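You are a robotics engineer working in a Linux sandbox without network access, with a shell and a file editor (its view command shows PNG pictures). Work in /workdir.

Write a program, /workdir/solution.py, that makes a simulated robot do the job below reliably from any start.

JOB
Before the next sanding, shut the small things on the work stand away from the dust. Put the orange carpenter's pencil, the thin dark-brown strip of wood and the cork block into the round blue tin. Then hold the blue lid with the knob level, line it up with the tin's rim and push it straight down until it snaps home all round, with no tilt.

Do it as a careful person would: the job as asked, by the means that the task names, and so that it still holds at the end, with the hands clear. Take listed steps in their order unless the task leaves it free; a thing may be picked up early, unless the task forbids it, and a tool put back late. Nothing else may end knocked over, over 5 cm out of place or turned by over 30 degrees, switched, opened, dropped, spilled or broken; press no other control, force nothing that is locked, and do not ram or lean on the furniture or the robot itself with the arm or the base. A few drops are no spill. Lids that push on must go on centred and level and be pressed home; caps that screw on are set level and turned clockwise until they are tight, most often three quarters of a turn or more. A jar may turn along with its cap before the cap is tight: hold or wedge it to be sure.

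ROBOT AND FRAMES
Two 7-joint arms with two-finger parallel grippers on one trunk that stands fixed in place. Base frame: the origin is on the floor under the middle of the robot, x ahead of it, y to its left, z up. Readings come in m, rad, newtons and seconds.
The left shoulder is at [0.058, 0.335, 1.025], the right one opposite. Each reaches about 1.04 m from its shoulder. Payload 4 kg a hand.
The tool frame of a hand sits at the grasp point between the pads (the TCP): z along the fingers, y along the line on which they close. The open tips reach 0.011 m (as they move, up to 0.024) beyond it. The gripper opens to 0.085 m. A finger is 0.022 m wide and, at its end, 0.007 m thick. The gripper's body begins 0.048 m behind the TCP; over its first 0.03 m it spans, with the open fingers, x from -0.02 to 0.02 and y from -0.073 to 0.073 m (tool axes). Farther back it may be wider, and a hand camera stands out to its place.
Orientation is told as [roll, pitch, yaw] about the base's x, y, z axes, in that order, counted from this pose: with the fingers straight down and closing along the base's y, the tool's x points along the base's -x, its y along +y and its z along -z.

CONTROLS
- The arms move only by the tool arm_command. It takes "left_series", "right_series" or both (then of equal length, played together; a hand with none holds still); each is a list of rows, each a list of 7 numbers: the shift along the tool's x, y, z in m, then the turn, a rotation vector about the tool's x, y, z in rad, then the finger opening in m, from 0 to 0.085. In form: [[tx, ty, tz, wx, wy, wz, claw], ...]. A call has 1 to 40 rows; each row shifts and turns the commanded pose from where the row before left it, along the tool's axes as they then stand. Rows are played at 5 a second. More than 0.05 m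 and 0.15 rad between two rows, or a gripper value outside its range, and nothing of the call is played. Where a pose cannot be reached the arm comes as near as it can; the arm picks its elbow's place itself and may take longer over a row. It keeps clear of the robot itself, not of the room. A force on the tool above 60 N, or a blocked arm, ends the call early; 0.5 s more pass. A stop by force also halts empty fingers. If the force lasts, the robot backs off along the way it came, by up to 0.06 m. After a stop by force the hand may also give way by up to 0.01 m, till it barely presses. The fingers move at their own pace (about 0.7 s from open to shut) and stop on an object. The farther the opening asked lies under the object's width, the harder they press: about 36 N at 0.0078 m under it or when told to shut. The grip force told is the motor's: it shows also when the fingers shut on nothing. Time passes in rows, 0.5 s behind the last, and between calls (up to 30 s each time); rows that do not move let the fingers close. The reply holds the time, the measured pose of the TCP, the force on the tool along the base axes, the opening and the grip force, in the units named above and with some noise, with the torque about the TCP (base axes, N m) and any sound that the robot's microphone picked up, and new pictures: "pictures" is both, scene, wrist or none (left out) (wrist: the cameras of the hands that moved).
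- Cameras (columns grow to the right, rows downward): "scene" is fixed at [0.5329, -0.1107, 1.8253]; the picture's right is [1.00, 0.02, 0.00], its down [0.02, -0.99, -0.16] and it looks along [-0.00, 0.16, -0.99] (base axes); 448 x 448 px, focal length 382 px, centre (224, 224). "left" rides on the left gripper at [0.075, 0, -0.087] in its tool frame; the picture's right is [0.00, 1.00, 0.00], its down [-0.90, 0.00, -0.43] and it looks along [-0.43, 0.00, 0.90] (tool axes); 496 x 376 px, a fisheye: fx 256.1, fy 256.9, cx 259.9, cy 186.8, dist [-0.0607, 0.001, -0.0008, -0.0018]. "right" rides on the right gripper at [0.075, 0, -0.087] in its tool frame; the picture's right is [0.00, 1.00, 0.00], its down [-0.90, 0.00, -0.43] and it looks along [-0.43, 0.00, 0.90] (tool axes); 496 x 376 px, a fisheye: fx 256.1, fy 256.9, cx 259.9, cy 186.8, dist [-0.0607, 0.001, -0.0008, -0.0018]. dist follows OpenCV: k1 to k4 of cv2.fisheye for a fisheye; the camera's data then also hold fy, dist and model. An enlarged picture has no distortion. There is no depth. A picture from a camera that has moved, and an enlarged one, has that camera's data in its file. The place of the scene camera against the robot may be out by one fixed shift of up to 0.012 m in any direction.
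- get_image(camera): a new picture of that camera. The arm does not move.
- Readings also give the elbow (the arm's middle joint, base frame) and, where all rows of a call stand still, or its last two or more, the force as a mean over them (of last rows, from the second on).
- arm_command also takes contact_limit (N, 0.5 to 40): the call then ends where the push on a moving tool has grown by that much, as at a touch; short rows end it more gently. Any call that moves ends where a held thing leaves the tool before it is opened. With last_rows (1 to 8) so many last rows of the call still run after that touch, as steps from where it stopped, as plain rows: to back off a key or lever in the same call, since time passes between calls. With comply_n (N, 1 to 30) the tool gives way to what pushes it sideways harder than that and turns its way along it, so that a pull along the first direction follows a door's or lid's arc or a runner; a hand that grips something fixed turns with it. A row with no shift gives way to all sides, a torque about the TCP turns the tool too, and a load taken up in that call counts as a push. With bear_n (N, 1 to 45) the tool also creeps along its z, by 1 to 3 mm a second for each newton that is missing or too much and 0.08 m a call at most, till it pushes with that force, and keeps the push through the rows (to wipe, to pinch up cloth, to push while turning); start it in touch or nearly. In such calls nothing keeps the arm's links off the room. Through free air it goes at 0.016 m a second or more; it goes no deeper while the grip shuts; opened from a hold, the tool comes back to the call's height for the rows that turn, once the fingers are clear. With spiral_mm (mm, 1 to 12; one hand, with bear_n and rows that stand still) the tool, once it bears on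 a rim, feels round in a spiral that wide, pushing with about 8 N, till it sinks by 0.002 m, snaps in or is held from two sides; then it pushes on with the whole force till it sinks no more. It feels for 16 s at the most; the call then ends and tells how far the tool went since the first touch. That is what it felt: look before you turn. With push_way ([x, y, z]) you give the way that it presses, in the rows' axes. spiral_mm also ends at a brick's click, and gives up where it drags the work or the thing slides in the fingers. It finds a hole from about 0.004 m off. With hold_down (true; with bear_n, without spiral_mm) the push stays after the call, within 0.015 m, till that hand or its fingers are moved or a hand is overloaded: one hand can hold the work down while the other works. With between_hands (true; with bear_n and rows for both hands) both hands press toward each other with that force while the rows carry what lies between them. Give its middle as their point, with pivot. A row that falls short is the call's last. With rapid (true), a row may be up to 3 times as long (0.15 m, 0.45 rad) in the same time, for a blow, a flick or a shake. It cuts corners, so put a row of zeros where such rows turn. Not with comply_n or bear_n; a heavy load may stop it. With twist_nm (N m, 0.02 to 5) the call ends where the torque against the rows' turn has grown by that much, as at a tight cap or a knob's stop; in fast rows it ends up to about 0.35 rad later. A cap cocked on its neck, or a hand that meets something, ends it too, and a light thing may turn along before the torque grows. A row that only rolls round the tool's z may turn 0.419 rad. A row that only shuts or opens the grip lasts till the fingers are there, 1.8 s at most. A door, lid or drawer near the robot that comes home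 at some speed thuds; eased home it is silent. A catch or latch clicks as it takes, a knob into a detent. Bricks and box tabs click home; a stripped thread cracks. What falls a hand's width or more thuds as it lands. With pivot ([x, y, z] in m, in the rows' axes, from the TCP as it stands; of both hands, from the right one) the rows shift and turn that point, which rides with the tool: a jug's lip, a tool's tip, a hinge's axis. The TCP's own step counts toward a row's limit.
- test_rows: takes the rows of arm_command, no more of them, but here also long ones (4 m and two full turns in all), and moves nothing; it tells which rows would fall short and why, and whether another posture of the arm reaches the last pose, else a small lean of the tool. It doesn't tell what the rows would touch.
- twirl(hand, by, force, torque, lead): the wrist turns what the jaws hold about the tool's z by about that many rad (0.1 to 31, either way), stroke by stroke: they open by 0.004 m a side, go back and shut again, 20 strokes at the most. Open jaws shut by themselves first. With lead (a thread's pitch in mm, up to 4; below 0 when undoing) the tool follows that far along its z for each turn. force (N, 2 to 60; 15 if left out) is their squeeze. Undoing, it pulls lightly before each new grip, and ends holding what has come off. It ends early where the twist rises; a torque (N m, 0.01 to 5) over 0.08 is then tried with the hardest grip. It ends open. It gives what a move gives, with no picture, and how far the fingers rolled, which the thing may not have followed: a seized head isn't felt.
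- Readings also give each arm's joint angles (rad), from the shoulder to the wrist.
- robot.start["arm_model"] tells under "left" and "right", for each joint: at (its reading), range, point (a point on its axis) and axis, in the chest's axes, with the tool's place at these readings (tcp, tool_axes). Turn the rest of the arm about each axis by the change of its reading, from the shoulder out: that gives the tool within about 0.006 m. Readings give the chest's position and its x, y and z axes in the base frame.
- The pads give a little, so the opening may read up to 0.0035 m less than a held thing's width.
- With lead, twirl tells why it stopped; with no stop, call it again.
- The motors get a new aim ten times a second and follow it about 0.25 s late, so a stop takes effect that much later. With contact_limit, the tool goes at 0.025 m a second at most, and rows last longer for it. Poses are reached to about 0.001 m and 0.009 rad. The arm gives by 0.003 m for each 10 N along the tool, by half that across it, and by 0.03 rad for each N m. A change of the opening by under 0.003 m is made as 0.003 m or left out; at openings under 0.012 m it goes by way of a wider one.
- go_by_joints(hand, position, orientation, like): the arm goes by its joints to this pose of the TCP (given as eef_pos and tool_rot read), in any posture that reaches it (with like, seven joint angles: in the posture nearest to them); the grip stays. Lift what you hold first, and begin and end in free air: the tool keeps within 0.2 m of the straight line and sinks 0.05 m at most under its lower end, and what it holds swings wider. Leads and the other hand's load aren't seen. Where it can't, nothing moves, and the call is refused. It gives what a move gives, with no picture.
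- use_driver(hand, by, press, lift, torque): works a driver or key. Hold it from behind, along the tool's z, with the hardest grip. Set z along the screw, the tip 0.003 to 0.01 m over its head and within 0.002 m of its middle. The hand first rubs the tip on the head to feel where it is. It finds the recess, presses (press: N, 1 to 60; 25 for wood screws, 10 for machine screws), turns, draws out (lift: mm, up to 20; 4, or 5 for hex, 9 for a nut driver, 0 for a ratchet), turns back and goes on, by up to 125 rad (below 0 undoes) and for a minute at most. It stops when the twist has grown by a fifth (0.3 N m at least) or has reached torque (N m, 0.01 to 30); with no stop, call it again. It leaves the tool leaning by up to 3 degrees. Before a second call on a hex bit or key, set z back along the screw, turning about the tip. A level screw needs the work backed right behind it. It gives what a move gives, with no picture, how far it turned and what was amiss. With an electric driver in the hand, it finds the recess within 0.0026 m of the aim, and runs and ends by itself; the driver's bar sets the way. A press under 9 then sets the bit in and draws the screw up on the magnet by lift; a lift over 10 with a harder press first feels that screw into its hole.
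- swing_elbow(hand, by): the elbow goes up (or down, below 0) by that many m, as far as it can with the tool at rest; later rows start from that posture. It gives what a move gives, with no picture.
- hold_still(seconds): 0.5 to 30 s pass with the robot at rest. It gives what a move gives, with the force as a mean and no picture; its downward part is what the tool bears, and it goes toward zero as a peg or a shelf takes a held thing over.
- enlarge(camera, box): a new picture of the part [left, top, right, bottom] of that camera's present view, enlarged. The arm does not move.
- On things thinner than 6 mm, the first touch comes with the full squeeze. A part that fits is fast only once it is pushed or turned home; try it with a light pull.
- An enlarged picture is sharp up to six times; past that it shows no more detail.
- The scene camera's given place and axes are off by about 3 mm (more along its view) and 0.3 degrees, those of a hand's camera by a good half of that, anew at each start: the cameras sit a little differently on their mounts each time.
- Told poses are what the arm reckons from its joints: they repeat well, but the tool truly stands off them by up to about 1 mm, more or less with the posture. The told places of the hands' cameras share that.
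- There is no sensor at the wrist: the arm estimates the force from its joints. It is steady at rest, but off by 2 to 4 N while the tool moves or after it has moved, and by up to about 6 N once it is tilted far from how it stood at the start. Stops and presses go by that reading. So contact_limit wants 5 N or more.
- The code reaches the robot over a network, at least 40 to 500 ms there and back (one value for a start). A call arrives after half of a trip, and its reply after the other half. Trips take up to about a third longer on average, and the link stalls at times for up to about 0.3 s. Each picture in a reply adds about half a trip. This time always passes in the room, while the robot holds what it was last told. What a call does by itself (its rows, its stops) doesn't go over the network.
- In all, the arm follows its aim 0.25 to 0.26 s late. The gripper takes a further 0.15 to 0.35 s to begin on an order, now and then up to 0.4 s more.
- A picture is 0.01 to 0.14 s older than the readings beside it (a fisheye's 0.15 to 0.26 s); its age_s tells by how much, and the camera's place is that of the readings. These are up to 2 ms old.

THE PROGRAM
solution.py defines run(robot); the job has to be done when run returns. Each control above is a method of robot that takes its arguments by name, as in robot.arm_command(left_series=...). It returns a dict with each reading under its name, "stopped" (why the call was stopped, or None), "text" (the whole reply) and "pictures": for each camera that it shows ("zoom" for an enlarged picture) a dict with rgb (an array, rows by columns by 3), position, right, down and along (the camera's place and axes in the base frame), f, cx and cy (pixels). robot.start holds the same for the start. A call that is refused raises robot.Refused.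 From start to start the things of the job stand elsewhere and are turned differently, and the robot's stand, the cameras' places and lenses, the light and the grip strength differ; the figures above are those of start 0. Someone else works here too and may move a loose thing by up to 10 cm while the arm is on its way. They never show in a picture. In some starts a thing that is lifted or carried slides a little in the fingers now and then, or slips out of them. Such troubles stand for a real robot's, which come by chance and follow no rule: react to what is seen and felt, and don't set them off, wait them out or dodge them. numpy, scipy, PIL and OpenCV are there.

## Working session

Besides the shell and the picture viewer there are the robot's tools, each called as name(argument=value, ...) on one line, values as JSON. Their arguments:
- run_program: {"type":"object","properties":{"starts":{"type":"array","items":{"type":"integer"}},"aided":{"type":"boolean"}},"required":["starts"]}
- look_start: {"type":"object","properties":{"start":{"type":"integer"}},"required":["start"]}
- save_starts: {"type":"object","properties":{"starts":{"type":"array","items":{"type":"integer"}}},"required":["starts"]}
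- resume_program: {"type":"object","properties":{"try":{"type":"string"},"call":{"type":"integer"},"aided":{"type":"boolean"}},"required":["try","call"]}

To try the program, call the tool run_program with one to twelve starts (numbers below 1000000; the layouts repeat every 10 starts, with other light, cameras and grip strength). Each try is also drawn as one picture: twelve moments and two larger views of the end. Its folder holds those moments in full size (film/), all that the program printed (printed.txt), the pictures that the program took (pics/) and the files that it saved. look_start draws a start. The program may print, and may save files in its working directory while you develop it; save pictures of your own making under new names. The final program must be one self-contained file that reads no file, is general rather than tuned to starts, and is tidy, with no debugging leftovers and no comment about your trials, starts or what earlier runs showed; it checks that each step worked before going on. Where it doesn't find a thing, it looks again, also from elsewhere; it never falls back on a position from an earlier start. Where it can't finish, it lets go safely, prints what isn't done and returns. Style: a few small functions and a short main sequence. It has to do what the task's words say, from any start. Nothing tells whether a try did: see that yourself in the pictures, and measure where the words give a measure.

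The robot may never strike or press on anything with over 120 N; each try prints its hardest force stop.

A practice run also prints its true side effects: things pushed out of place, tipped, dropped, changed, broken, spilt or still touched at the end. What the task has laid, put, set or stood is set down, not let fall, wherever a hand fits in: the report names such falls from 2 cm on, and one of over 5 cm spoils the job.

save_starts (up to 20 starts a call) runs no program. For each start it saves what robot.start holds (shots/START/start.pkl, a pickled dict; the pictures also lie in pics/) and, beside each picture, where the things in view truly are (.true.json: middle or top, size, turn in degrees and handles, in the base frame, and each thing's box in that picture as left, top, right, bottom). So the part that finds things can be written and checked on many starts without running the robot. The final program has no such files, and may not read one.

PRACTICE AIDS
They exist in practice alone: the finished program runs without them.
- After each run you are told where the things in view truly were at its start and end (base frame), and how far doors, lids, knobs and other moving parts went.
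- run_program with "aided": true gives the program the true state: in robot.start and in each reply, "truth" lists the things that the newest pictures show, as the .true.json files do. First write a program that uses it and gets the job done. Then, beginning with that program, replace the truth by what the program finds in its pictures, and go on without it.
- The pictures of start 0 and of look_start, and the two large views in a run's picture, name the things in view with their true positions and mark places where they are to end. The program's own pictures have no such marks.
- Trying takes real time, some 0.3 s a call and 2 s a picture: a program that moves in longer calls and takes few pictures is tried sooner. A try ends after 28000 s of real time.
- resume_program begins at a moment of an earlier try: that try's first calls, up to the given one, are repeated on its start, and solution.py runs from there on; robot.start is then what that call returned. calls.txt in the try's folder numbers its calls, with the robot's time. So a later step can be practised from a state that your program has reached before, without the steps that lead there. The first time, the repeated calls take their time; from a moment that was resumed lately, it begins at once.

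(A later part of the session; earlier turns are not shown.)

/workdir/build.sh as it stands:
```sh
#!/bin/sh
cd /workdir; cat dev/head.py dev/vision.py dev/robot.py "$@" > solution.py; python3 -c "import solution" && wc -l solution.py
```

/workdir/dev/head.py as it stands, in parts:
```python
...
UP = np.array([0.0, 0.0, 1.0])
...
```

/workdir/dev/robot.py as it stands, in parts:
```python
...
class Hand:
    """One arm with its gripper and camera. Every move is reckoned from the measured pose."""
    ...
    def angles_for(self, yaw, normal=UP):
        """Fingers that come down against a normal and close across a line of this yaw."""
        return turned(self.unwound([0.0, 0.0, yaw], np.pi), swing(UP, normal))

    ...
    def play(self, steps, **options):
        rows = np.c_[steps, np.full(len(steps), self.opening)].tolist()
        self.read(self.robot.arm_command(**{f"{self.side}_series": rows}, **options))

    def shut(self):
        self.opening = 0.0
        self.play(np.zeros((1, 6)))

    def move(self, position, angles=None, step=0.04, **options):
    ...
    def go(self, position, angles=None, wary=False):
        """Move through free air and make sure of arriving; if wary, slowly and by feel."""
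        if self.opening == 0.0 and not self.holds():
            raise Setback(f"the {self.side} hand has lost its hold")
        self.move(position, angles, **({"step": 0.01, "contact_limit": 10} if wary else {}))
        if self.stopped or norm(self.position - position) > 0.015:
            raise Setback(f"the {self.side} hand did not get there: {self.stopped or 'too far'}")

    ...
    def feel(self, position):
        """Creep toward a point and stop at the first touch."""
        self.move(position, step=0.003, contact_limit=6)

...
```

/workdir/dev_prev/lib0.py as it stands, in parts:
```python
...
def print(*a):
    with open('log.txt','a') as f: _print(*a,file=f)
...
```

run_program(starts=[100,101,102,103,104,105,106,107,108,109])

```text
start 100: the program ran to its end; ended at 226 s after 97 calls; force stops 0; side effects: none; picture: runs/020_start100/film.png
truly, at the start (base frame, m): carpenter's pencil middle [0.662, -0.12, 0.759], turned -172.0 degrees; biscuit tin top [0.44, 0.1, 0.778], turned 180.0 degrees; sapele offcut middle [0.675, -0.22, 0.759], turned -176.0 degrees; cork block middle [0.699, 0.272, 0.771], turned -85.0 degrees; biscuit tin middle [0.44, 0.1, 0.816], turned 180.0 degrees; orbital sander switch middle [0.481, -0.369, 0.92], turned to 0.1 degrees (shut 0.0, open 50.0); lid middle [0.45, -0.15, 0.791], turned 180.0 degrees; orbital sander middle [0.464, -0.367, 0.841], turned -100.0 degrees; long MDF board middle [0.45, -0.14, 0.765], turned -79.0 degrees; 120 grit sanding disc middle [0.545, 0.325, 0.757], turned -160.0 degrees; worn sanding disc middle [0.68, 0.065, 0.757], turned -130.0 degrees
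truly, at the end (base frame, m): carpenter's pencil middle [0.43, 0.113, 0.781], turned -138.0 degrees; biscuit tin top [0.44, 0.1, 0.778], turned -180.0 degrees; sapele offcut middle [0.451, 0.089, 0.781], turned -138.0 degrees; cork block middle [0.438, 0.104, 0.8], turned -48.0 degrees; biscuit tin middle [0.44, 0.1, 0.816], turned -180.0 degrees; orbital sander switch middle [0.48, -0.37, 0.92], turned to -0.0 degrees (shut 0.0, open 50.0); 120 grit sanding disc middle [0.475, -0.705, 0.757], turned -140.0 degrees; orbital sander middle [0.464, -0.367, 0.841], turned -101.0 degrees; 180 grit sanding disc middle [0.6, -0.71, 0.757], turned -180.0 degrees; cordless work light switch middle [0.796, -0.56, 0.842], turned to -0.0 degrees (shut 0.0, open 50.0); 120 grit sanding disc middle [0.545, 0.325, 0.757], turned -160.0 degrees; cordless work light middle [0.786, -0.499, 0.796], turned -171.0 degrees; work light's battery pack release key middle [0.775, -0.424, 0.802], turned to -0.0 degrees (shut 0.0, open 14.0)
truly, parts that move: orbital sander switch turns from 0 (shut) to 50 (open) degrees: 0.1 at the start, 0 to 0.1 on the way, -0 at the end; cordless work light switch turns from 0 (shut) to 50 (open) degrees: -0 at the start, -0 to -0 on the way, -0 at the end; work light's battery pack release key turns from 0 (shut) to 14 (open) degrees: -0 at the start, -0 to -0 on the way, -0 at the end
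Done: the things are in the tin and its lid is snapped on.

start 101: the program ran to its end; ended at 186 s after 98 calls; force stops 0; side effects: none; picture: runs/020_start101/film.png
truly, at the start (base frame, m): carpenter's pencil middle [0.662, -0.22, 0.759], turned -172.0 degrees; biscuit tin top [0.44, 0.0, 0.778], turned 180.0 degrees; sapele offcut middle [0.687, -0.398, 0.759], turned 95.0 degrees; cork block middle [0.7, 0.2, 0.771], turned 180.0 degrees; biscuit tin middle [0.44, 0.0, 0.816], turned 180.0 degrees; orbital sander switch middle [0.48, -0.47, 0.92], turned to 0.1 degrees (shut 0.0, open 50.0); lid middle [0.45, -0.25, 0.791], turned 180.0 degrees; 120 grit sanding disc middle [0.545, 0.225, 0.757], turned -160.0 degrees; long MDF board middle [0.45, -0.24, 0.765], turned -79.0 degrees; orbital sander middle [0.464, -0.467, 0.841], turned -100.0 degrees; worn sanding disc middle [0.68, -0.035, 0.757], turned -130.0 degrees
truly, at the end (base frame, m): carpenter's pencil middle [0.431, 0.01, 0.781], turned -138.0 degrees; biscuit tin top [0.44, 0.0, 0.778], turned 180.0 degrees; sapele offcut middle [0.452, -0.013, 0.781], turned 43.0 degrees; cork block middle [0.438, 0.003, 0.8], turned 132.0 degrees; biscuit tin middle [0.44, 0.0, 0.816], turned 180.0 degrees; orbital sander switch middle [0.48, -0.47, 0.92], turned to -0.0 degrees (shut 0.0, open 50.0); orbital sander middle [0.464, -0.467, 0.841], turned -100.0 degrees; 120 grit sanding disc middle [0.475, -0.805, 0.757], turned -140.0 degrees; 180 grit sanding disc middle [0.6, -0.81, 0.757], turned 180.0 degrees; cordless work light switch middle [0.796, -0.66, 0.842], turned to -0.0 degrees (shut 0.0, open 50.0); work light's battery pack release key middle [0.774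, -0.525, 0.802], turned to -0.0 degrees (shut 0.0, open 14.0); work light's battery pack middle [0.765, -0.467, 0.799], turned -171.0 degrees; cordless work light middle [0.786, -0.599, 0.796], turned -171.0 degrees
truly, parts that move: orbital sander switch turns from 0 (shut) to 50 (open) degrees: 0.1 at the start, 0 to 0.1 on the way, -0 at the end; cordless work light switch turns from 0 (shut) to 50 (open) degrees: -0 at the start, -0 to -0 on the way, -0 at the end; work light's battery pack release key turns from 0 (shut) to 14 (open) degrees: -0 at the start, -0 to -0 on the way, -0 at the end
Done: the things are in the tin and its lid is snapped on.

start 102: the program ran to its end; ended at 205 s after 97 calls; force stops 0; side effects: none; picture: runs/020_start102/film.png
truly, at the start (base frame, m): carpenter's pencil middle [0.662, -0.17, 0.759], turned -172.0 degrees; biscuit tin top [0.44, 0.05, 0.778], turned 180.0 degrees; sapele offcut middle [0.695, -0.276, 0.759], turned -117.0 degrees; cork block middle [0.7, 0.25, 0.771], turned 180.0 degrees; biscuit tin middle [0.44, 0.05, 0.816], turned 180.0 degrees; orbital sander switch middle [0.48, -0.42, 0.92], turned to 0.1 degrees (shut 0.0, open 50.0); lid middle [0.45, -0.2, 0.791], turned 180.0 degrees; orbital sander middle [0.464, -0.417, 0.841], turned -100.0 degrees; long MDF board middle [0.45, -0.19, 0.765], turned -79.0 degrees
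truly, at the end (base frame, m): carpenter's pencil middle [0.431, 0.061, 0.781], turned -137.0 degrees; biscuit tin top [0.44, 0.05, 0.778], turned 180.0 degrees; sapele offcut middle [0.45, 0.037, 0.781], turned -137.0 degrees; cork block middle [0.439, 0.054, 0.8], turned 133.0 degrees; biscuit tin middle [0.44, 0.05, 0.816], turned 180.0 degrees; orbital sander switch middle [0.48, -0.42, 0.92], turned to -0.0 degrees (shut 0.0, open 50.0); orbital sander middle [0.464, -0.417, 0.841], turned -101.0 degrees; 120 grit sanding disc middle [0.475, -0.755, 0.757], turned -140.0 degrees; 180 grit sanding disc middle [0.6, -0.76, 0.757], turned 180.0 degrees; cordless work light switch middle [0.796, -0.61, 0.842], turned to -0.0 degrees (shut 0.0, open 50.0); work light's battery pack release key middle [0.774, -0.475, 0.802], turned to -0.0 degrees (shut 0.0, open 14.0); cordless work light middle [0.786, -0.549, 0.796], turned -171.0 degrees; work light's battery pack middle [0.765, -0.417, 0.799], turned -171.0 degrees; 120 grit sanding disc middle [0.545, 0.275, 0.757], turned -160.0 degrees
truly, parts that move: orbital sander switch turns from 0 (shut) to 50 (open) degrees: 0.1 at the start, 0 to 0.1 on the way, -0 at the end; cordless work light switch turns from 0 (shut) to 50 (open) degrees: -0 at the start, -0 to -0 on the way, -0 at the end; work light's battery pack release key turns from 0 (shut) to 14 (open) degrees: -0 at the start, -0 to -0 on the way, -0 at the end
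Done: the things are in the tin and its lid is snapped on.

start 103: the program ran to its end; ended at 190 s after 96 calls; force stops 0; side effects: none; picture: runs/020_start103/film.png
truly, at the start (base frame, m): carpenter's pencil middle [0.662, -0.17, 0.759], turned -172.0 degrees; biscuit tin top [0.44, 0.05, 0.778], turned 180.0 degrees; sapele offcut middle [0.672, -0.327, 0.759], turned 83.0 degrees; cork block middle [0.7, 0.25, 0.771], turned -180.0 degrees; biscuit tin middle [0.44, 0.05, 0.816], turned 180.0 degrees; orbital sander switch middle [0.481, -0.419, 0.92], turned to 0.1 degrees (shut 0.0, open 50.0); lid middle [0.45, -0.2, 0.791], turned 180.0 degrees; long MDF board middle [0.45, -0.19, 0.765], turned -79.0 degrees; orbital sander middle [0.464, -0.417, 0.841], turned -100.0 degrees; 120 grit sanding disc middle [0.545, 0.275, 0.757], turned -160.0 degrees; worn sanding disc middle [0.68, 0.015, 0.757], turned -130.0 degrees
truly, at the end (base frame, m): carpenter's pencil middle [0.429, 0.061, 0.781], turned -137.0 degrees; biscuit tin top [0.44, 0.05, 0.778], turned -180.0 degrees; sapele offcut middle [0.45, 0.037, 0.781], turned 43.0 degrees; cork block middle [0.437, 0.053, 0.8], turned 133.0 degrees; biscuit tin middle [0.44, 0.05, 0.816], turned -180.0 degrees; orbital sander switch middle [0.481, -0.419, 0.92], turned to -0.0 degrees (shut 0.0, open 50.0); orbital sander middle [0.464, -0.417, 0.841], turned -100.0 degrees; 120 grit sanding disc middle [0.475, -0.755, 0.757], turned -140.0 degrees; 180 grit sanding disc middle [0.6, -0.76, 0.757], turned -180.0 degrees; cordless work light switch middle [0.796, -0.61, 0.842], turned to -0.0 degrees (shut 0.0, open 50.0); work light's battery pack release key middle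 [0.775, -0.474, 0.802], turned to -0.0 degrees (shut 0.0, open 14.0); cordless work light middle [0.786, -0.549, 0.796], turned -171.0 degrees; work light's battery pack middle [0.765, -0.417, 0.799], turned -171.0 degrees; 120 grit sanding disc middle [0.545, 0.275, 0.757], turned -160.0 degrees
truly, parts that move: orbital sander switch turns from 0 (shut) to 50 (open) degrees: 0.1 at the start, 0 to 0.1 on the way, -0 at the end; cordless work light switch turns from 0 (shut) to 50 (open) degrees: -0 at the start, -0 to -0 on the way, -0 at the end; work light's battery pack release key turns from 0 (shut) to 14 (open) degrees: -0 at the start, -0 to -0 on the way, -0 at the end
Done: the things are in the tin and its lid is snapped on.

start 104: the program ran to its end; ended at 208 s after 97 calls; force stops 0; side effects: none; picture: runs/020_start104/film.png
truly, at the start (base frame, m): carpenter's pencil middle [0.662, -0.17, 0.759], turned -172.0 degrees; biscuit tin top [0.44, 0.05, 0.778], turned 180.0 degrees; sapele offcut middle [0.686, -0.278, 0.759], turned 92.0 degrees; cork block middle [0.701, 0.215, 0.771], turned 91.0 degrees; biscuit tin middle [0.44, 0.05, 0.816], turned 180.0 degrees; orbital sander switch middle [0.481, -0.419, 0.92], turned to 0.1 degrees (shut 0.0, open 50.0); lid middle [0.45, -0.2, 0.791], turned 180.0 degrees; orbital sander middle [0.464, -0.417, 0.841], turned -100.0 degrees; long MDF board middle [0.45, -0.19, 0.765], turned -79.0 degrees; 120 grit sanding disc middle [0.545, 0.275, 0.757], turned -160.0 degrees
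truly, at the end (base frame, m): carpenter's pencil middle [0.43, 0.062, 0.781], turned -138.0 degrees; biscuit tin top [0.44, 0.051, 0.778], turned -180.0 degrees; sapele offcut middle [0.45, 0.038, 0.781], turned 43.0 degrees; cork block middle [0.436, 0.051, 0.8], turned 132.0 degrees; biscuit tin middle [0.44, 0.051, 0.816], turned -180.0 degrees; orbital sander switch middle [0.48, -0.42, 0.92], turned to -0.0 degrees (shut 0.0, open 50.0); orbital sander middle [0.464, -0.417, 0.841], turned -100.0 degrees; 120 grit sanding disc middle [0.475, -0.755, 0.757], turned -140.0 degrees; 180 grit sanding disc middle [0.6, -0.76, 0.757], turned -180.0 degrees; cordless work light switch middle [0.796, -0.61, 0.842], turned to -0.0 degrees (shut 0.0, open 50.0); work light's battery pack release key middle [0.775, -0.474, 0.802], turned to -0.0 degrees (shut 0.0, open 14.0); cordless work light middle [0.786, -0.549, 0.796], turned -171.0 degrees; work light's battery pack middle [0.765, -0.417, 0.799], turned -171.0 degrees; 120 grit sanding disc middle [0.545, 0.275, 0.757], turned -160.0 degrees
truly, parts that move: orbital sander switch turns from 0 (shut) to 50 (open) degrees: 0.1 at the start, 0 to 0.1 on the way, -0 at the end; cordless work light switch turns from 0 (shut) to 50 (open) degrees: -0 at the start, -0 to -0 on the way, -0 at the end; work light's battery pack release key turns from 0 (shut) to 14 (open) degrees: -0 at the start, -0 to -0 on the way, -0 at the end
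Done: the things are in the tin and its lid is snapped on.

start 105: the program ran to its end; ended at 219 s after 113 calls; force stops 0; side effects: none; picture: runs/020_start105/film.png
truly, at the start (base frame, m): carpenter's pencil middle [0.612, -0.12, 0.759], turned -172.0 degrees; biscuit tin top [0.39, 0.1, 0.778], turned 180.0 degrees; sapele offcut middle [0.641, -0.215, 0.759], turned 114.0 degrees; cork block middle [0.65, 0.3, 0.771], turned 180.0 degrees; biscuit tin middle [0.39, 0.1, 0.816], turned 180.0 degrees; orbital sander switch middle [0.43, -0.37, 0.92], turned to 0.1 degrees (shut 0.0, open 50.0); orbital sander middle [0.414, -0.367, 0.841], turned -100.0 degrees; lid middle [0.4, -0.15, 0.791], turned 180.0 degrees; 120 grit sanding disc middle [0.495, 0.325, 0.757], turned -160.0 degrees; long MDF board middle [0.4, -0.14, 0.765], turned -79.0 degrees; worn sanding disc middle [0.63, 0.065, 0.757], turned -130.0 degrees
truly, at the end (base frame, m): carpenter's pencil middle [0.382, 0.111, 0.781], turned -138.0 degrees; biscuit tin top [0.392, 0.1, 0.778], turned 180.0 degrees; sapele offcut middle [0.403, 0.086, 0.781], turned 42.0 degrees; cork block middle [0.391, 0.102, 0.8], turned 132.0 degrees; biscuit tin middle [0.392, 0.1, 0.816], turned 180.0 degrees; orbital sander switch middle [0.43, -0.37, 0.92], turned to -0.0 degrees (shut 0.0, open 50.0); 120 grit sanding disc middle [0.425, -0.705, 0.757], turned -140.0 degrees; orbital sander middle [0.414, -0.367, 0.841], turned -101.0 degrees; 180 grit sanding disc middle [0.55, -0.71, 0.757], turned 180.0 degrees; cordless work light switch middle [0.746, -0.56, 0.842], turned to -0.0 degrees (shut 0.0, open 50.0); cordless work light middle [0.736, -0.499, 0.796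], turned -171.0 degrees; 120 grit sanding disc middle [0.495, 0.325, 0.757], turned -160.0 degrees; work light's battery pack release key middle [0.724, -0.425, 0.802], turned to -0.0 degrees (shut 0.0, open 14.0); work light's battery pack middle [0.715, -0.367, 0.799], turned -171.0 degrees
truly, parts that move: orbital sander switch turns from 0 (shut) to 50 (open) degrees: 0.1 at the start, 0 to 0.1 on the way, -0 at the end; cordless work light switch turns from 0 (shut) to 50 (open) degrees: -0 at the start, -0 to -0 on the way, -0 at the end; work light's battery pack release key turns from 0 (shut) to 14 (open) degrees: -0 at the start, -0 to -0 on the way, -0 at the end
Setback: the right hand has lost its hold
Done: the things are in the tin and its lid is snapped on.

start 106: the program ran to its end; ended at 229 s after 99 calls; force stops 0; side effects: none; picture: runs/020_start106/film.png
truly, at the start (base frame, m): carpenter's pencil middle [0.662, -0.12, 0.759], turned -172.0 degrees; biscuit tin top [0.44, 0.1, 0.778], turned 180.0 degrees; sapele offcut middle [0.675, -0.22, 0.759], turned -176.0 degrees; cork block middle [0.706, 0.263, 0.771], turned -89.0 degrees; biscuit tin middle [0.44, 0.1, 0.816], turned 180.0 degrees; orbital sander switch middle [0.48, -0.37, 0.92], turned to 0.1 degrees (shut 0.0, open 50.0); lid middle [0.45, -0.15, 0.791], turned 180.0 degrees; long MDF board middle [0.45, -0.14, 0.765], turned -79.0 degrees
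truly, at the end (base frame, m): carpenter's pencil middle [0.431, 0.111, 0.781], turned -137.0 degrees; biscuit tin top [0.44, 0.1, 0.778], turned 180.0 degrees; sapele offcut middle [0.452, 0.087, 0.781], turned -137.0 degrees; cork block middle [0.437, 0.103, 0.8], turned -47.0 degrees; biscuit tin middle [0.44, 0.1, 0.816], turned 180.0 degrees; orbital sander switch middle [0.48, -0.37, 0.92], turned to -0.0 degrees (shut 0.0, open 50.0); 120 grit sanding disc middle [0.475, -0.705, 0.757], turned -140.0 degrees; orbital sander middle [0.464, -0.367, 0.841], turned -101.0 degrees; 180 grit sanding disc middle [0.6, -0.71, 0.757], turned 180.0 degrees; cordless work light switch middle [0.796, -0.56, 0.842], turned to -0.0 degrees (shut 0.0, open 50.0); 120 grit sanding disc middle [0.545, 0.325, 0.757], turned -160.0 degrees; cordless work light middle [0.786, -0.499, 0.796], turned -171.0 degrees; work light's battery pack release key middle [0.774, -0.425, 0.802], turned to -0.0 degrees (shut 0.0, open 14.0)
truly, parts that move: orbital sander switch turns from 0 (shut) to 50 (open) degrees: 0.1 at the start, 0 to 0.1 on the way, -0 at the end; cordless work light switch turns from 0 (shut) to 50 (open) degrees: -0 at the start, -0 to -0 on the way, -0 at the end; work light's battery pack release key turns from 0 (shut) to 14 (open) degrees: -0 at the start, -0 to -0 on the way, -0 at the end
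Done: the things are in the tin and its lid is snapped on.

start 107: the program ran to its end; ended at 220 s after 114 calls; force stops 0; side effects: none; picture: runs/020_start107/film.png
truly, at the start (base frame, m): carpenter's pencil middle [0.712, -0.12, 0.759], turned -172.0 degrees; biscuit tin top [0.49, 0.1, 0.778], turned 180.0 degrees; sapele offcut middle [0.736, -0.256, 0.759], turned -99.0 degrees; cork block middle [0.75, 0.3, 0.771], turned 180.0 degrees; biscuit tin middle [0.49, 0.1, 0.816], turned 180.0 degrees; orbital sander switch middle [0.53, -0.37, 0.92], turned to 0.1 degrees (shut 0.0, open 50.0); lid middle [0.5, -0.15, 0.791], turned 180.0 degrees; orbital sander middle [0.514, -0.367, 0.841], turned -100.0 degrees; long MDF board middle [0.5, -0.14, 0.765], turned -79.0 degrees; 120 grit sanding disc middle [0.595, 0.325, 0.757], turned -160.0 degrees; worn sanding disc middle [0.73, 0.065, 0.757], turned -130.0 degrees
truly, at the end (base frame, m): carpenter's pencil middle [0.484, 0.113, 0.781], turned -137.0 degrees; biscuit tin top [0.49, 0.102, 0.778], turned -180.0 degrees; sapele offcut middle [0.502, 0.089, 0.781], turned -137.0 degrees; cork block middle [0.486, 0.105, 0.8], turned 132.0 degrees; biscuit tin middle [0.49, 0.102, 0.816], turned -180.0 degrees; orbital sander switch middle [0.53, -0.37, 0.92], turned to -0.0 degrees (shut 0.0, open 50.0); 120 grit sanding disc middle [0.525, -0.705, 0.757], turned -140.0 degrees; orbital sander middle [0.514, -0.367, 0.841], turned -100.0 degrees; 180 grit sanding disc middle [0.65, -0.71, 0.757], turned 180.0 degrees; 120 grit sanding disc middle [0.595, 0.325, 0.757], turned -160.0 degrees; cordless work light switch middle [0.846, -0.56, 0.842], turned to -0.0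 degrees (shut 0.0, open 50.0)
truly, parts that move: orbital sander switch turns from 0 (shut) to 50 (open) degrees: 0.1 at the start, 0 to 0.1 on the way, -0 at the end; cordless work light switch turns from 0 (shut) to 50 (open) degrees: -0 at the start, -0 to -0 on the way, -0 at the end
Setback: the right hand did not get there: stopped in row 1 (right hand): the held thing left the tool; the commanded pose is now the measured one
Done: the things are in the tin and its lid is snapped on.

start 108: the program ran to its end; ended at 192 s after 98 calls; force stops 0; side effects: none; picture: runs/020_start108/film.png
truly, at the start (base frame, m): carpenter's pencil middle [0.662, -0.17, 0.759], turned -172.0 degrees; biscuit tin top [0.44, 0.05, 0.778], turned 180.0 degrees; sapele offcut middle [0.684, -0.279, 0.759], turned 101.0 degrees; cork block middle [0.7, 0.25, 0.771], turned -180.0 degrees; biscuit tin middle [0.44, 0.05, 0.816], turned 180.0 degrees; orbital sander switch middle [0.481, -0.419, 0.92], turned to 0.1 degrees (shut 0.0, open 50.0); lid middle [0.45, -0.2, 0.791], turned 180.0 degrees; long MDF board middle [0.45, -0.19, 0.765], turned -79.0 degrees; 120 grit sanding disc middle [0.545, 0.275, 0.757], turned -160.0 degrees; orbital sander middle [0.464, -0.417, 0.841], turned -100.0 degrees
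truly, at the end (base frame, m): carpenter's pencil middle [0.428, 0.066, 0.781], turned -137.0 degrees; biscuit tin top [0.44, 0.052, 0.778], turned -180.0 degrees; sapele offcut middle [0.451, 0.039, 0.781], turned 43.0 degrees; cork block middle [0.438, 0.055, 0.8], turned 132.0 degrees; biscuit tin middle [0.44, 0.052, 0.816], turned -180.0 degrees; orbital sander switch middle [0.481, -0.419, 0.92], turned to -0.0 degrees (shut 0.0, open 50.0); orbital sander middle [0.464, -0.417, 0.841], turned -100.0 degrees; 120 grit sanding disc middle [0.475, -0.755, 0.757], turned -140.0 degrees; 180 grit sanding disc middle [0.6, -0.76, 0.757], turned -180.0 degrees; cordless work light switch middle [0.796, -0.61, 0.842], turned to -0.0 degrees (shut 0.0, open 50.0); work light's battery pack release key middle [0.775, -0.474, 0.802], turned to -0.0 degrees (shut 0.0, open 14.0); cordless work light middle [0.786, -0.549, 0.796], turned -171.0 degrees; work light's battery pack middle [0.765, -0.417, 0.799], turned -171.0 degrees; 120 grit sanding disc middle [0.545, 0.275, 0.757], turned -160.0 degrees
truly, parts that move: orbital sander switch turns from 0 (shut) to 50 (open) degrees: 0.1 at the start, 0 to 0.1 on the way, -0 at the end; cordless work light switch turns from 0 (shut) to 50 (open) degrees: -0 at the start, -0 to -0 on the way, -0 at the end; work light's battery pack release key turns from 0 (shut) to 14 (open) degrees: -0 at the start, -0 to -0 on the way, -0 at the end
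Done: the things are in the tin and its lid is snapped on.

start 109: the program ran to its end; ended at 200 s after 98 calls; force stops 0; side effects: none; picture: runs/020_start109/film.png
truly, at the start (base frame, m): carpenter's pencil middle [0.612, -0.12, 0.759], turned -172.0 degrees; biscuit tin top [0.39, 0.1, 0.778], turned 180.0 degrees; sapele offcut middle [0.627, -0.252, 0.759], turned 95.0 degrees; cork block middle [0.65, 0.3, 0.771], turned 180.0 degrees; biscuit tin middle [0.39, 0.1, 0.816], turned 180.0 degrees; orbital sander switch middle [0.43, -0.37, 0.92], turned to 0.1 degrees (shut 0.0, open 50.0); lid middle [0.4, -0.15, 0.791], turned 180.0 degrees; orbital sander middle [0.414, -0.367, 0.841], turned -100.0 degrees; long MDF board middle [0.4, -0.14, 0.765], turned -79.0 degrees; 120 grit sanding disc middle [0.495, 0.325, 0.757], turned -160.0 degrees; worn sanding disc middle [0.63, 0.065, 0.757], turned -130.0 degrees
truly, at the end (base frame, m): carpenter's pencil middle [0.38, 0.112, 0.781], turned -138.0 degrees; biscuit tin top [0.39, 0.1, 0.778], turned -180.0 degrees; sapele offcut middle [0.402, 0.086, 0.781], turned 43.0 degrees; cork block middle [0.385, 0.102, 0.8], turned 133.0 degrees; biscuit tin middle [0.39, 0.1, 0.816], turned -180.0 degrees; orbital sander switch middle [0.43, -0.37, 0.92], turned to -0.0 degrees (shut 0.0, open 50.0); 120 grit sanding disc middle [0.425, -0.705, 0.757], turned -140.0 degrees; orbital sander middle [0.414, -0.367, 0.841], turned -101.0 degrees; 180 grit sanding disc middle [0.55, -0.71, 0.757], turned 180.0 degrees; cordless work light switch middle [0.746, -0.56, 0.842], turned to -0.0 degrees (shut 0.0, open 50.0); cordless work light middle [0.736, -0.499, 0.796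], turned -171.0 degrees; 120 grit sanding disc middle [0.495, 0.325, 0.757], turned -160.0 degrees; work light's battery pack release key middle [0.724, -0.425, 0.802], turned to -0.0 degrees (shut 0.0, open 14.0); work light's battery pack middle [0.715, -0.367, 0.799], turned -171.0 degrees
truly, parts that move: orbital sander switch turns from 0 (shut) to 50 (open) degrees: 0.1 at the start, 0 to 0.1 on the way, -0 at the end; cordless work light switch turns from 0 (shut) to 50 (open) degrees: -0 at the start, -0 to -0 on the way, -0 at the end; work light's battery pack release key turns from 0 (shut) to 14 (open) degrees: -0 at the start, -0 to -0 on the way, -0 at the end
Done: the things are in the tin and its lid is snapped on.
```

View /workdir/runs/020_start105/film.png

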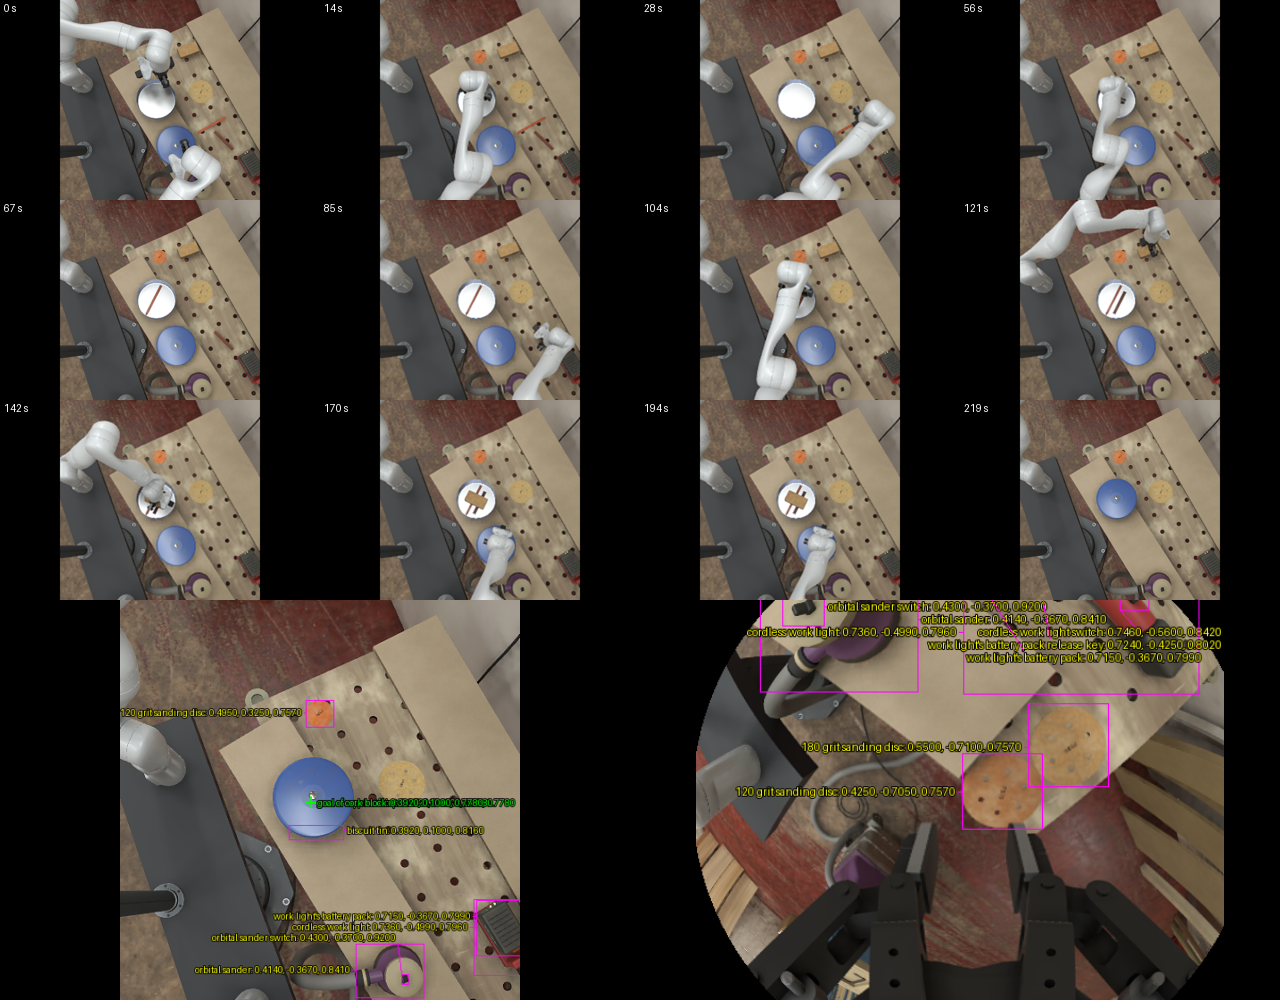

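```bash
cd /workdir && cp solution.py final_candidate.py; for s in 105 107; do echo == $s; ls runs/020_start$s/pics | grep png | tr '\n' ' '; echo; ls runs/020_start$s/film | tr '\n' ' '; echo; done; for s in 100 101 102 103 104 105 106 107 108 109; do tail -1 runs/020_start$s/calls.txt; done
```

```text
== 105
000_left.png 000_right.png 000_scene.png 004_scene.png 006_right.png 009_right.png 013_scene.png 015_right.png 020_right.png 028_right.png 036_right.png 041_scene.png 043_right.png 048_right.png 056_right.png 064_right.png 068_scene.png 070_left.png 075_left.png 083_left.png 091_left.png 095_scene.png 097_right.png 099_right.png 103_right.png 109_right.png 115_scene.png 117_right.png 119_right.png 123_right.png 128_right.png 132_right.png 134_right.png 138_right.png 
00_0s.png 01_14s.png 02_28s.png 03_56s.png 04_67s.png 05_85s.png 06_104s.png 07_121s.png 08_142s.png 09_170s.png 10_194s.png 11_219s.png 
== 107
000_left.png 000_right.png 000_scene.png 004_scene.png 007_right.png 009_right.png 013_scene.png 015_right.png 020_right.png 028_right.png 036_right.png 040_scene.png 042_right.png 047_right.png 055_right.png 063_right.png 067_scene.png 069_left.png 073_left.png 081_left.png 089_left.png 093_scene.png 095_right.png 097_right.png 101_right.png 107_right.png 114_scene.png 116_right.png 118_right.png 122_right.png 128_right.png 131_right.png 133_right.png 138_right.png 
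00_0s.png 01_14s.png 02_28s.png 03_47s.png 04_65s.png 05_85s.png 06_104s.png 07_127s.png 08_151s.png 09_169s.png 10_189s.png 11_220s.png 
97 226.1 s go_by_joints
98 185.6 s go_by_joints
97 204.5 s go_by_joints
96 190.2 s go_by_joints
97 207.5 s go_by_joints
113 219.2 s go_by_joints
99 228.8 s go_by_joints
114 220.4 s go_by_joints
98 191.7 s go_by_joints
98 199.7 s go_by_joints
```

```bash
cd /workdir && python3 - <<'E'
from PIL import Image, ImageDraw
sets={105:['095_scene','103_right','109_right','115_scene','128_right','134_right','138_right'],107:['093_scene','101_right','107_right','114_scene','128_right','133_right','138_right']}
W,H=330,250
im=Image.new('RGB',(W*4,H*4))
for r,(s,names) in enumerate(sets.items()):
    for i,n in enumerate(names):
        p=Image.open(f'runs/020_start{s}/pics/{n}.png').convert('RGB'); p.thumbnail((W,H))
        ImageDraw.Draw(p).text((3,3),f'{s} {n}',fill='yellow')
        im.paste(p,((i%4)*W,(2*r+i//4)*H))
im.save('pics/setbacks.png')
E
sed -n 82,100p runs/020_start105/calls.txt | tr '\n' ';'; echo; sed -n 80,100p runs/020_start107/calls.txt | tr '\n' ';'
```

```text
82 169.8 s arm_command;83 170.6 s arm_command;84 172.0 s arm_command;85 172.1 s get_image;86 173.4 s arm_command;87 174.8 s arm_command;88 176.2 s arm_command;89 180.2 s go_by_joints;90 180.3 s get_image;91 184.1 s arm_command;92 184.2 s get_image;93 186.3 s arm_command;94 186.4 s get_image;95 189.3 s arm_command;96 194.4 s arm_command;97 194.5 s get_image;98 195.4 s arm_command;99 199.0 s arm_command;100 199.8 s arm_command;
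80 164.3 s get_image;81 165.4 s arm_command;82 168.8 s arm_command;83 169.7 s arm_command;84 171.1 s arm_command;85 171.3 s get_image;86 172.7 s arm_command;87 173.4 s arm_command;88 174.6 s arm_command;89 175.9 s arm_command;90 179.8 s go_by_joints;91 179.9 s get_image;92 183.9 s arm_command;93 184.0 s get_image;94 186.3 s arm_command;95 186.4 s get_image;96 189.4 s arm_command;97 194.6 s arm_command;98 194.7 s get_image;99 195.8 s arm_command;100 199.2 s arm_command;
```

View /workdir/pics/setbacks.png

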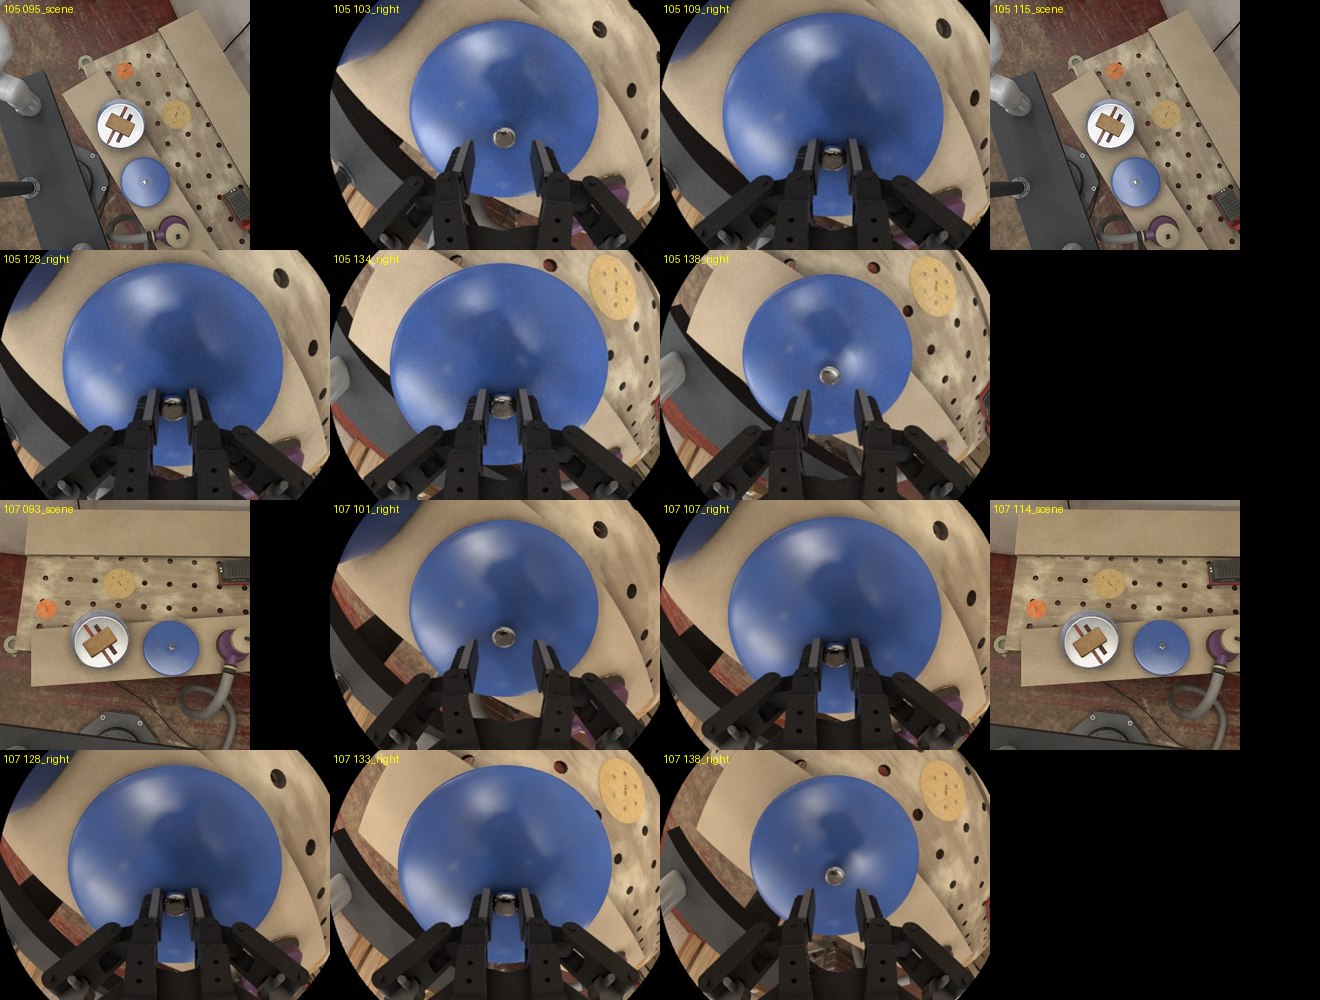

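```bash
cd /workdir && cat > solution.py <<'E'
def run(robot):
    truth = robot.get_image(camera="scene")["truth"]
    for t in truth:
        if t["name"] in ("lid", "biscuit tin") and "centre" in t:
            print("PROBE", t["name"], t["centre"], "tilt", t["tilt"])
E
```

```text
(no output)
```

resume_program(try="020_start105", call=113, aided=true)

```text
start 105: the program ran to its end; ended at 219 s after 1 calls; force stops 0; side effects: none; picture: runs/021_start105/film.png
truly, at the start (base frame, m): carpenter's pencil middle [0.612, -0.12, 0.759], turned -172.0 degrees; biscuit tin top [0.39, 0.1, 0.778], turned 180.0 degrees; sapele offcut middle [0.641, -0.215, 0.759], turned 114.0 degrees; cork block middle [0.65, 0.3, 0.771], turned 180.0 degrees; biscuit tin middle [0.39, 0.1, 0.816], turned 180.0 degrees; orbital sander switch middle [0.43, -0.37, 0.92], turned to 0.1 degrees (shut 0.0, open 50.0); orbital sander middle [0.414, -0.367, 0.841], turned -100.0 degrees; lid middle [0.4, -0.15, 0.791], turned 180.0 degrees; 120 grit sanding disc middle [0.495, 0.325, 0.757], turned -160.0 degrees; long MDF board middle [0.4, -0.14, 0.765], turned -79.0 degrees; worn sanding disc middle [0.63, 0.065, 0.757], turned -130.0 degrees
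truly, at the end (base frame, m): carpenter's pencil middle [0.382, 0.111, 0.781], turned -138.0 degrees; biscuit tin top [0.392, 0.1, 0.778], turned 180.0 degrees; sapele offcut middle [0.403, 0.086, 0.781], turned 42.0 degrees; cork block middle [0.391, 0.102, 0.8], turned 132.0 degrees; biscuit tin middle [0.392, 0.1, 0.816], turned 180.0 degrees; orbital sander switch middle [0.43, -0.37, 0.92], turned to -0.0 degrees (shut 0.0, open 50.0); 120 grit sanding disc middle [0.425, -0.705, 0.757], turned -140.0 degrees; orbital sander middle [0.414, -0.367, 0.841], turned -101.0 degrees; 180 grit sanding disc middle [0.55, -0.71, 0.757], turned 180.0 degrees; cordless work light switch middle [0.746, -0.56, 0.842], turned to -0.0 degrees (shut 0.0, open 50.0); cordless work light middle [0.736, -0.499, 0.796], turned -171.0 degrees; 120 grit sanding disc middle [0.495, 0.325, 0.757], turned -160.0 degrees; work light's battery pack release key middle [0.724, -0.425, 0.802], turned to -0.0 degrees (shut 0.0, open 14.0); work light's battery pack middle [0.715, -0.367, 0.799], turned -171.0 degrees
truly, parts that move: orbital sander switch turns from 0 (shut) to 50 (open) degrees: 0.1 at the start, 0 to 0.1 on the way, -0 at the end; cordless work light switch turns from 0 (shut) to 50 (open) degrees: -0 at the start, -0 to -0 on the way, -0 at the end; work light's battery pack release key turns from 0 (shut) to 14 (open) degrees: -0 at the start, -0 to -0 on the way, -0 at the end
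PROBE biscuit tin [0.392, 0.1, 0.816] tilt 0
```

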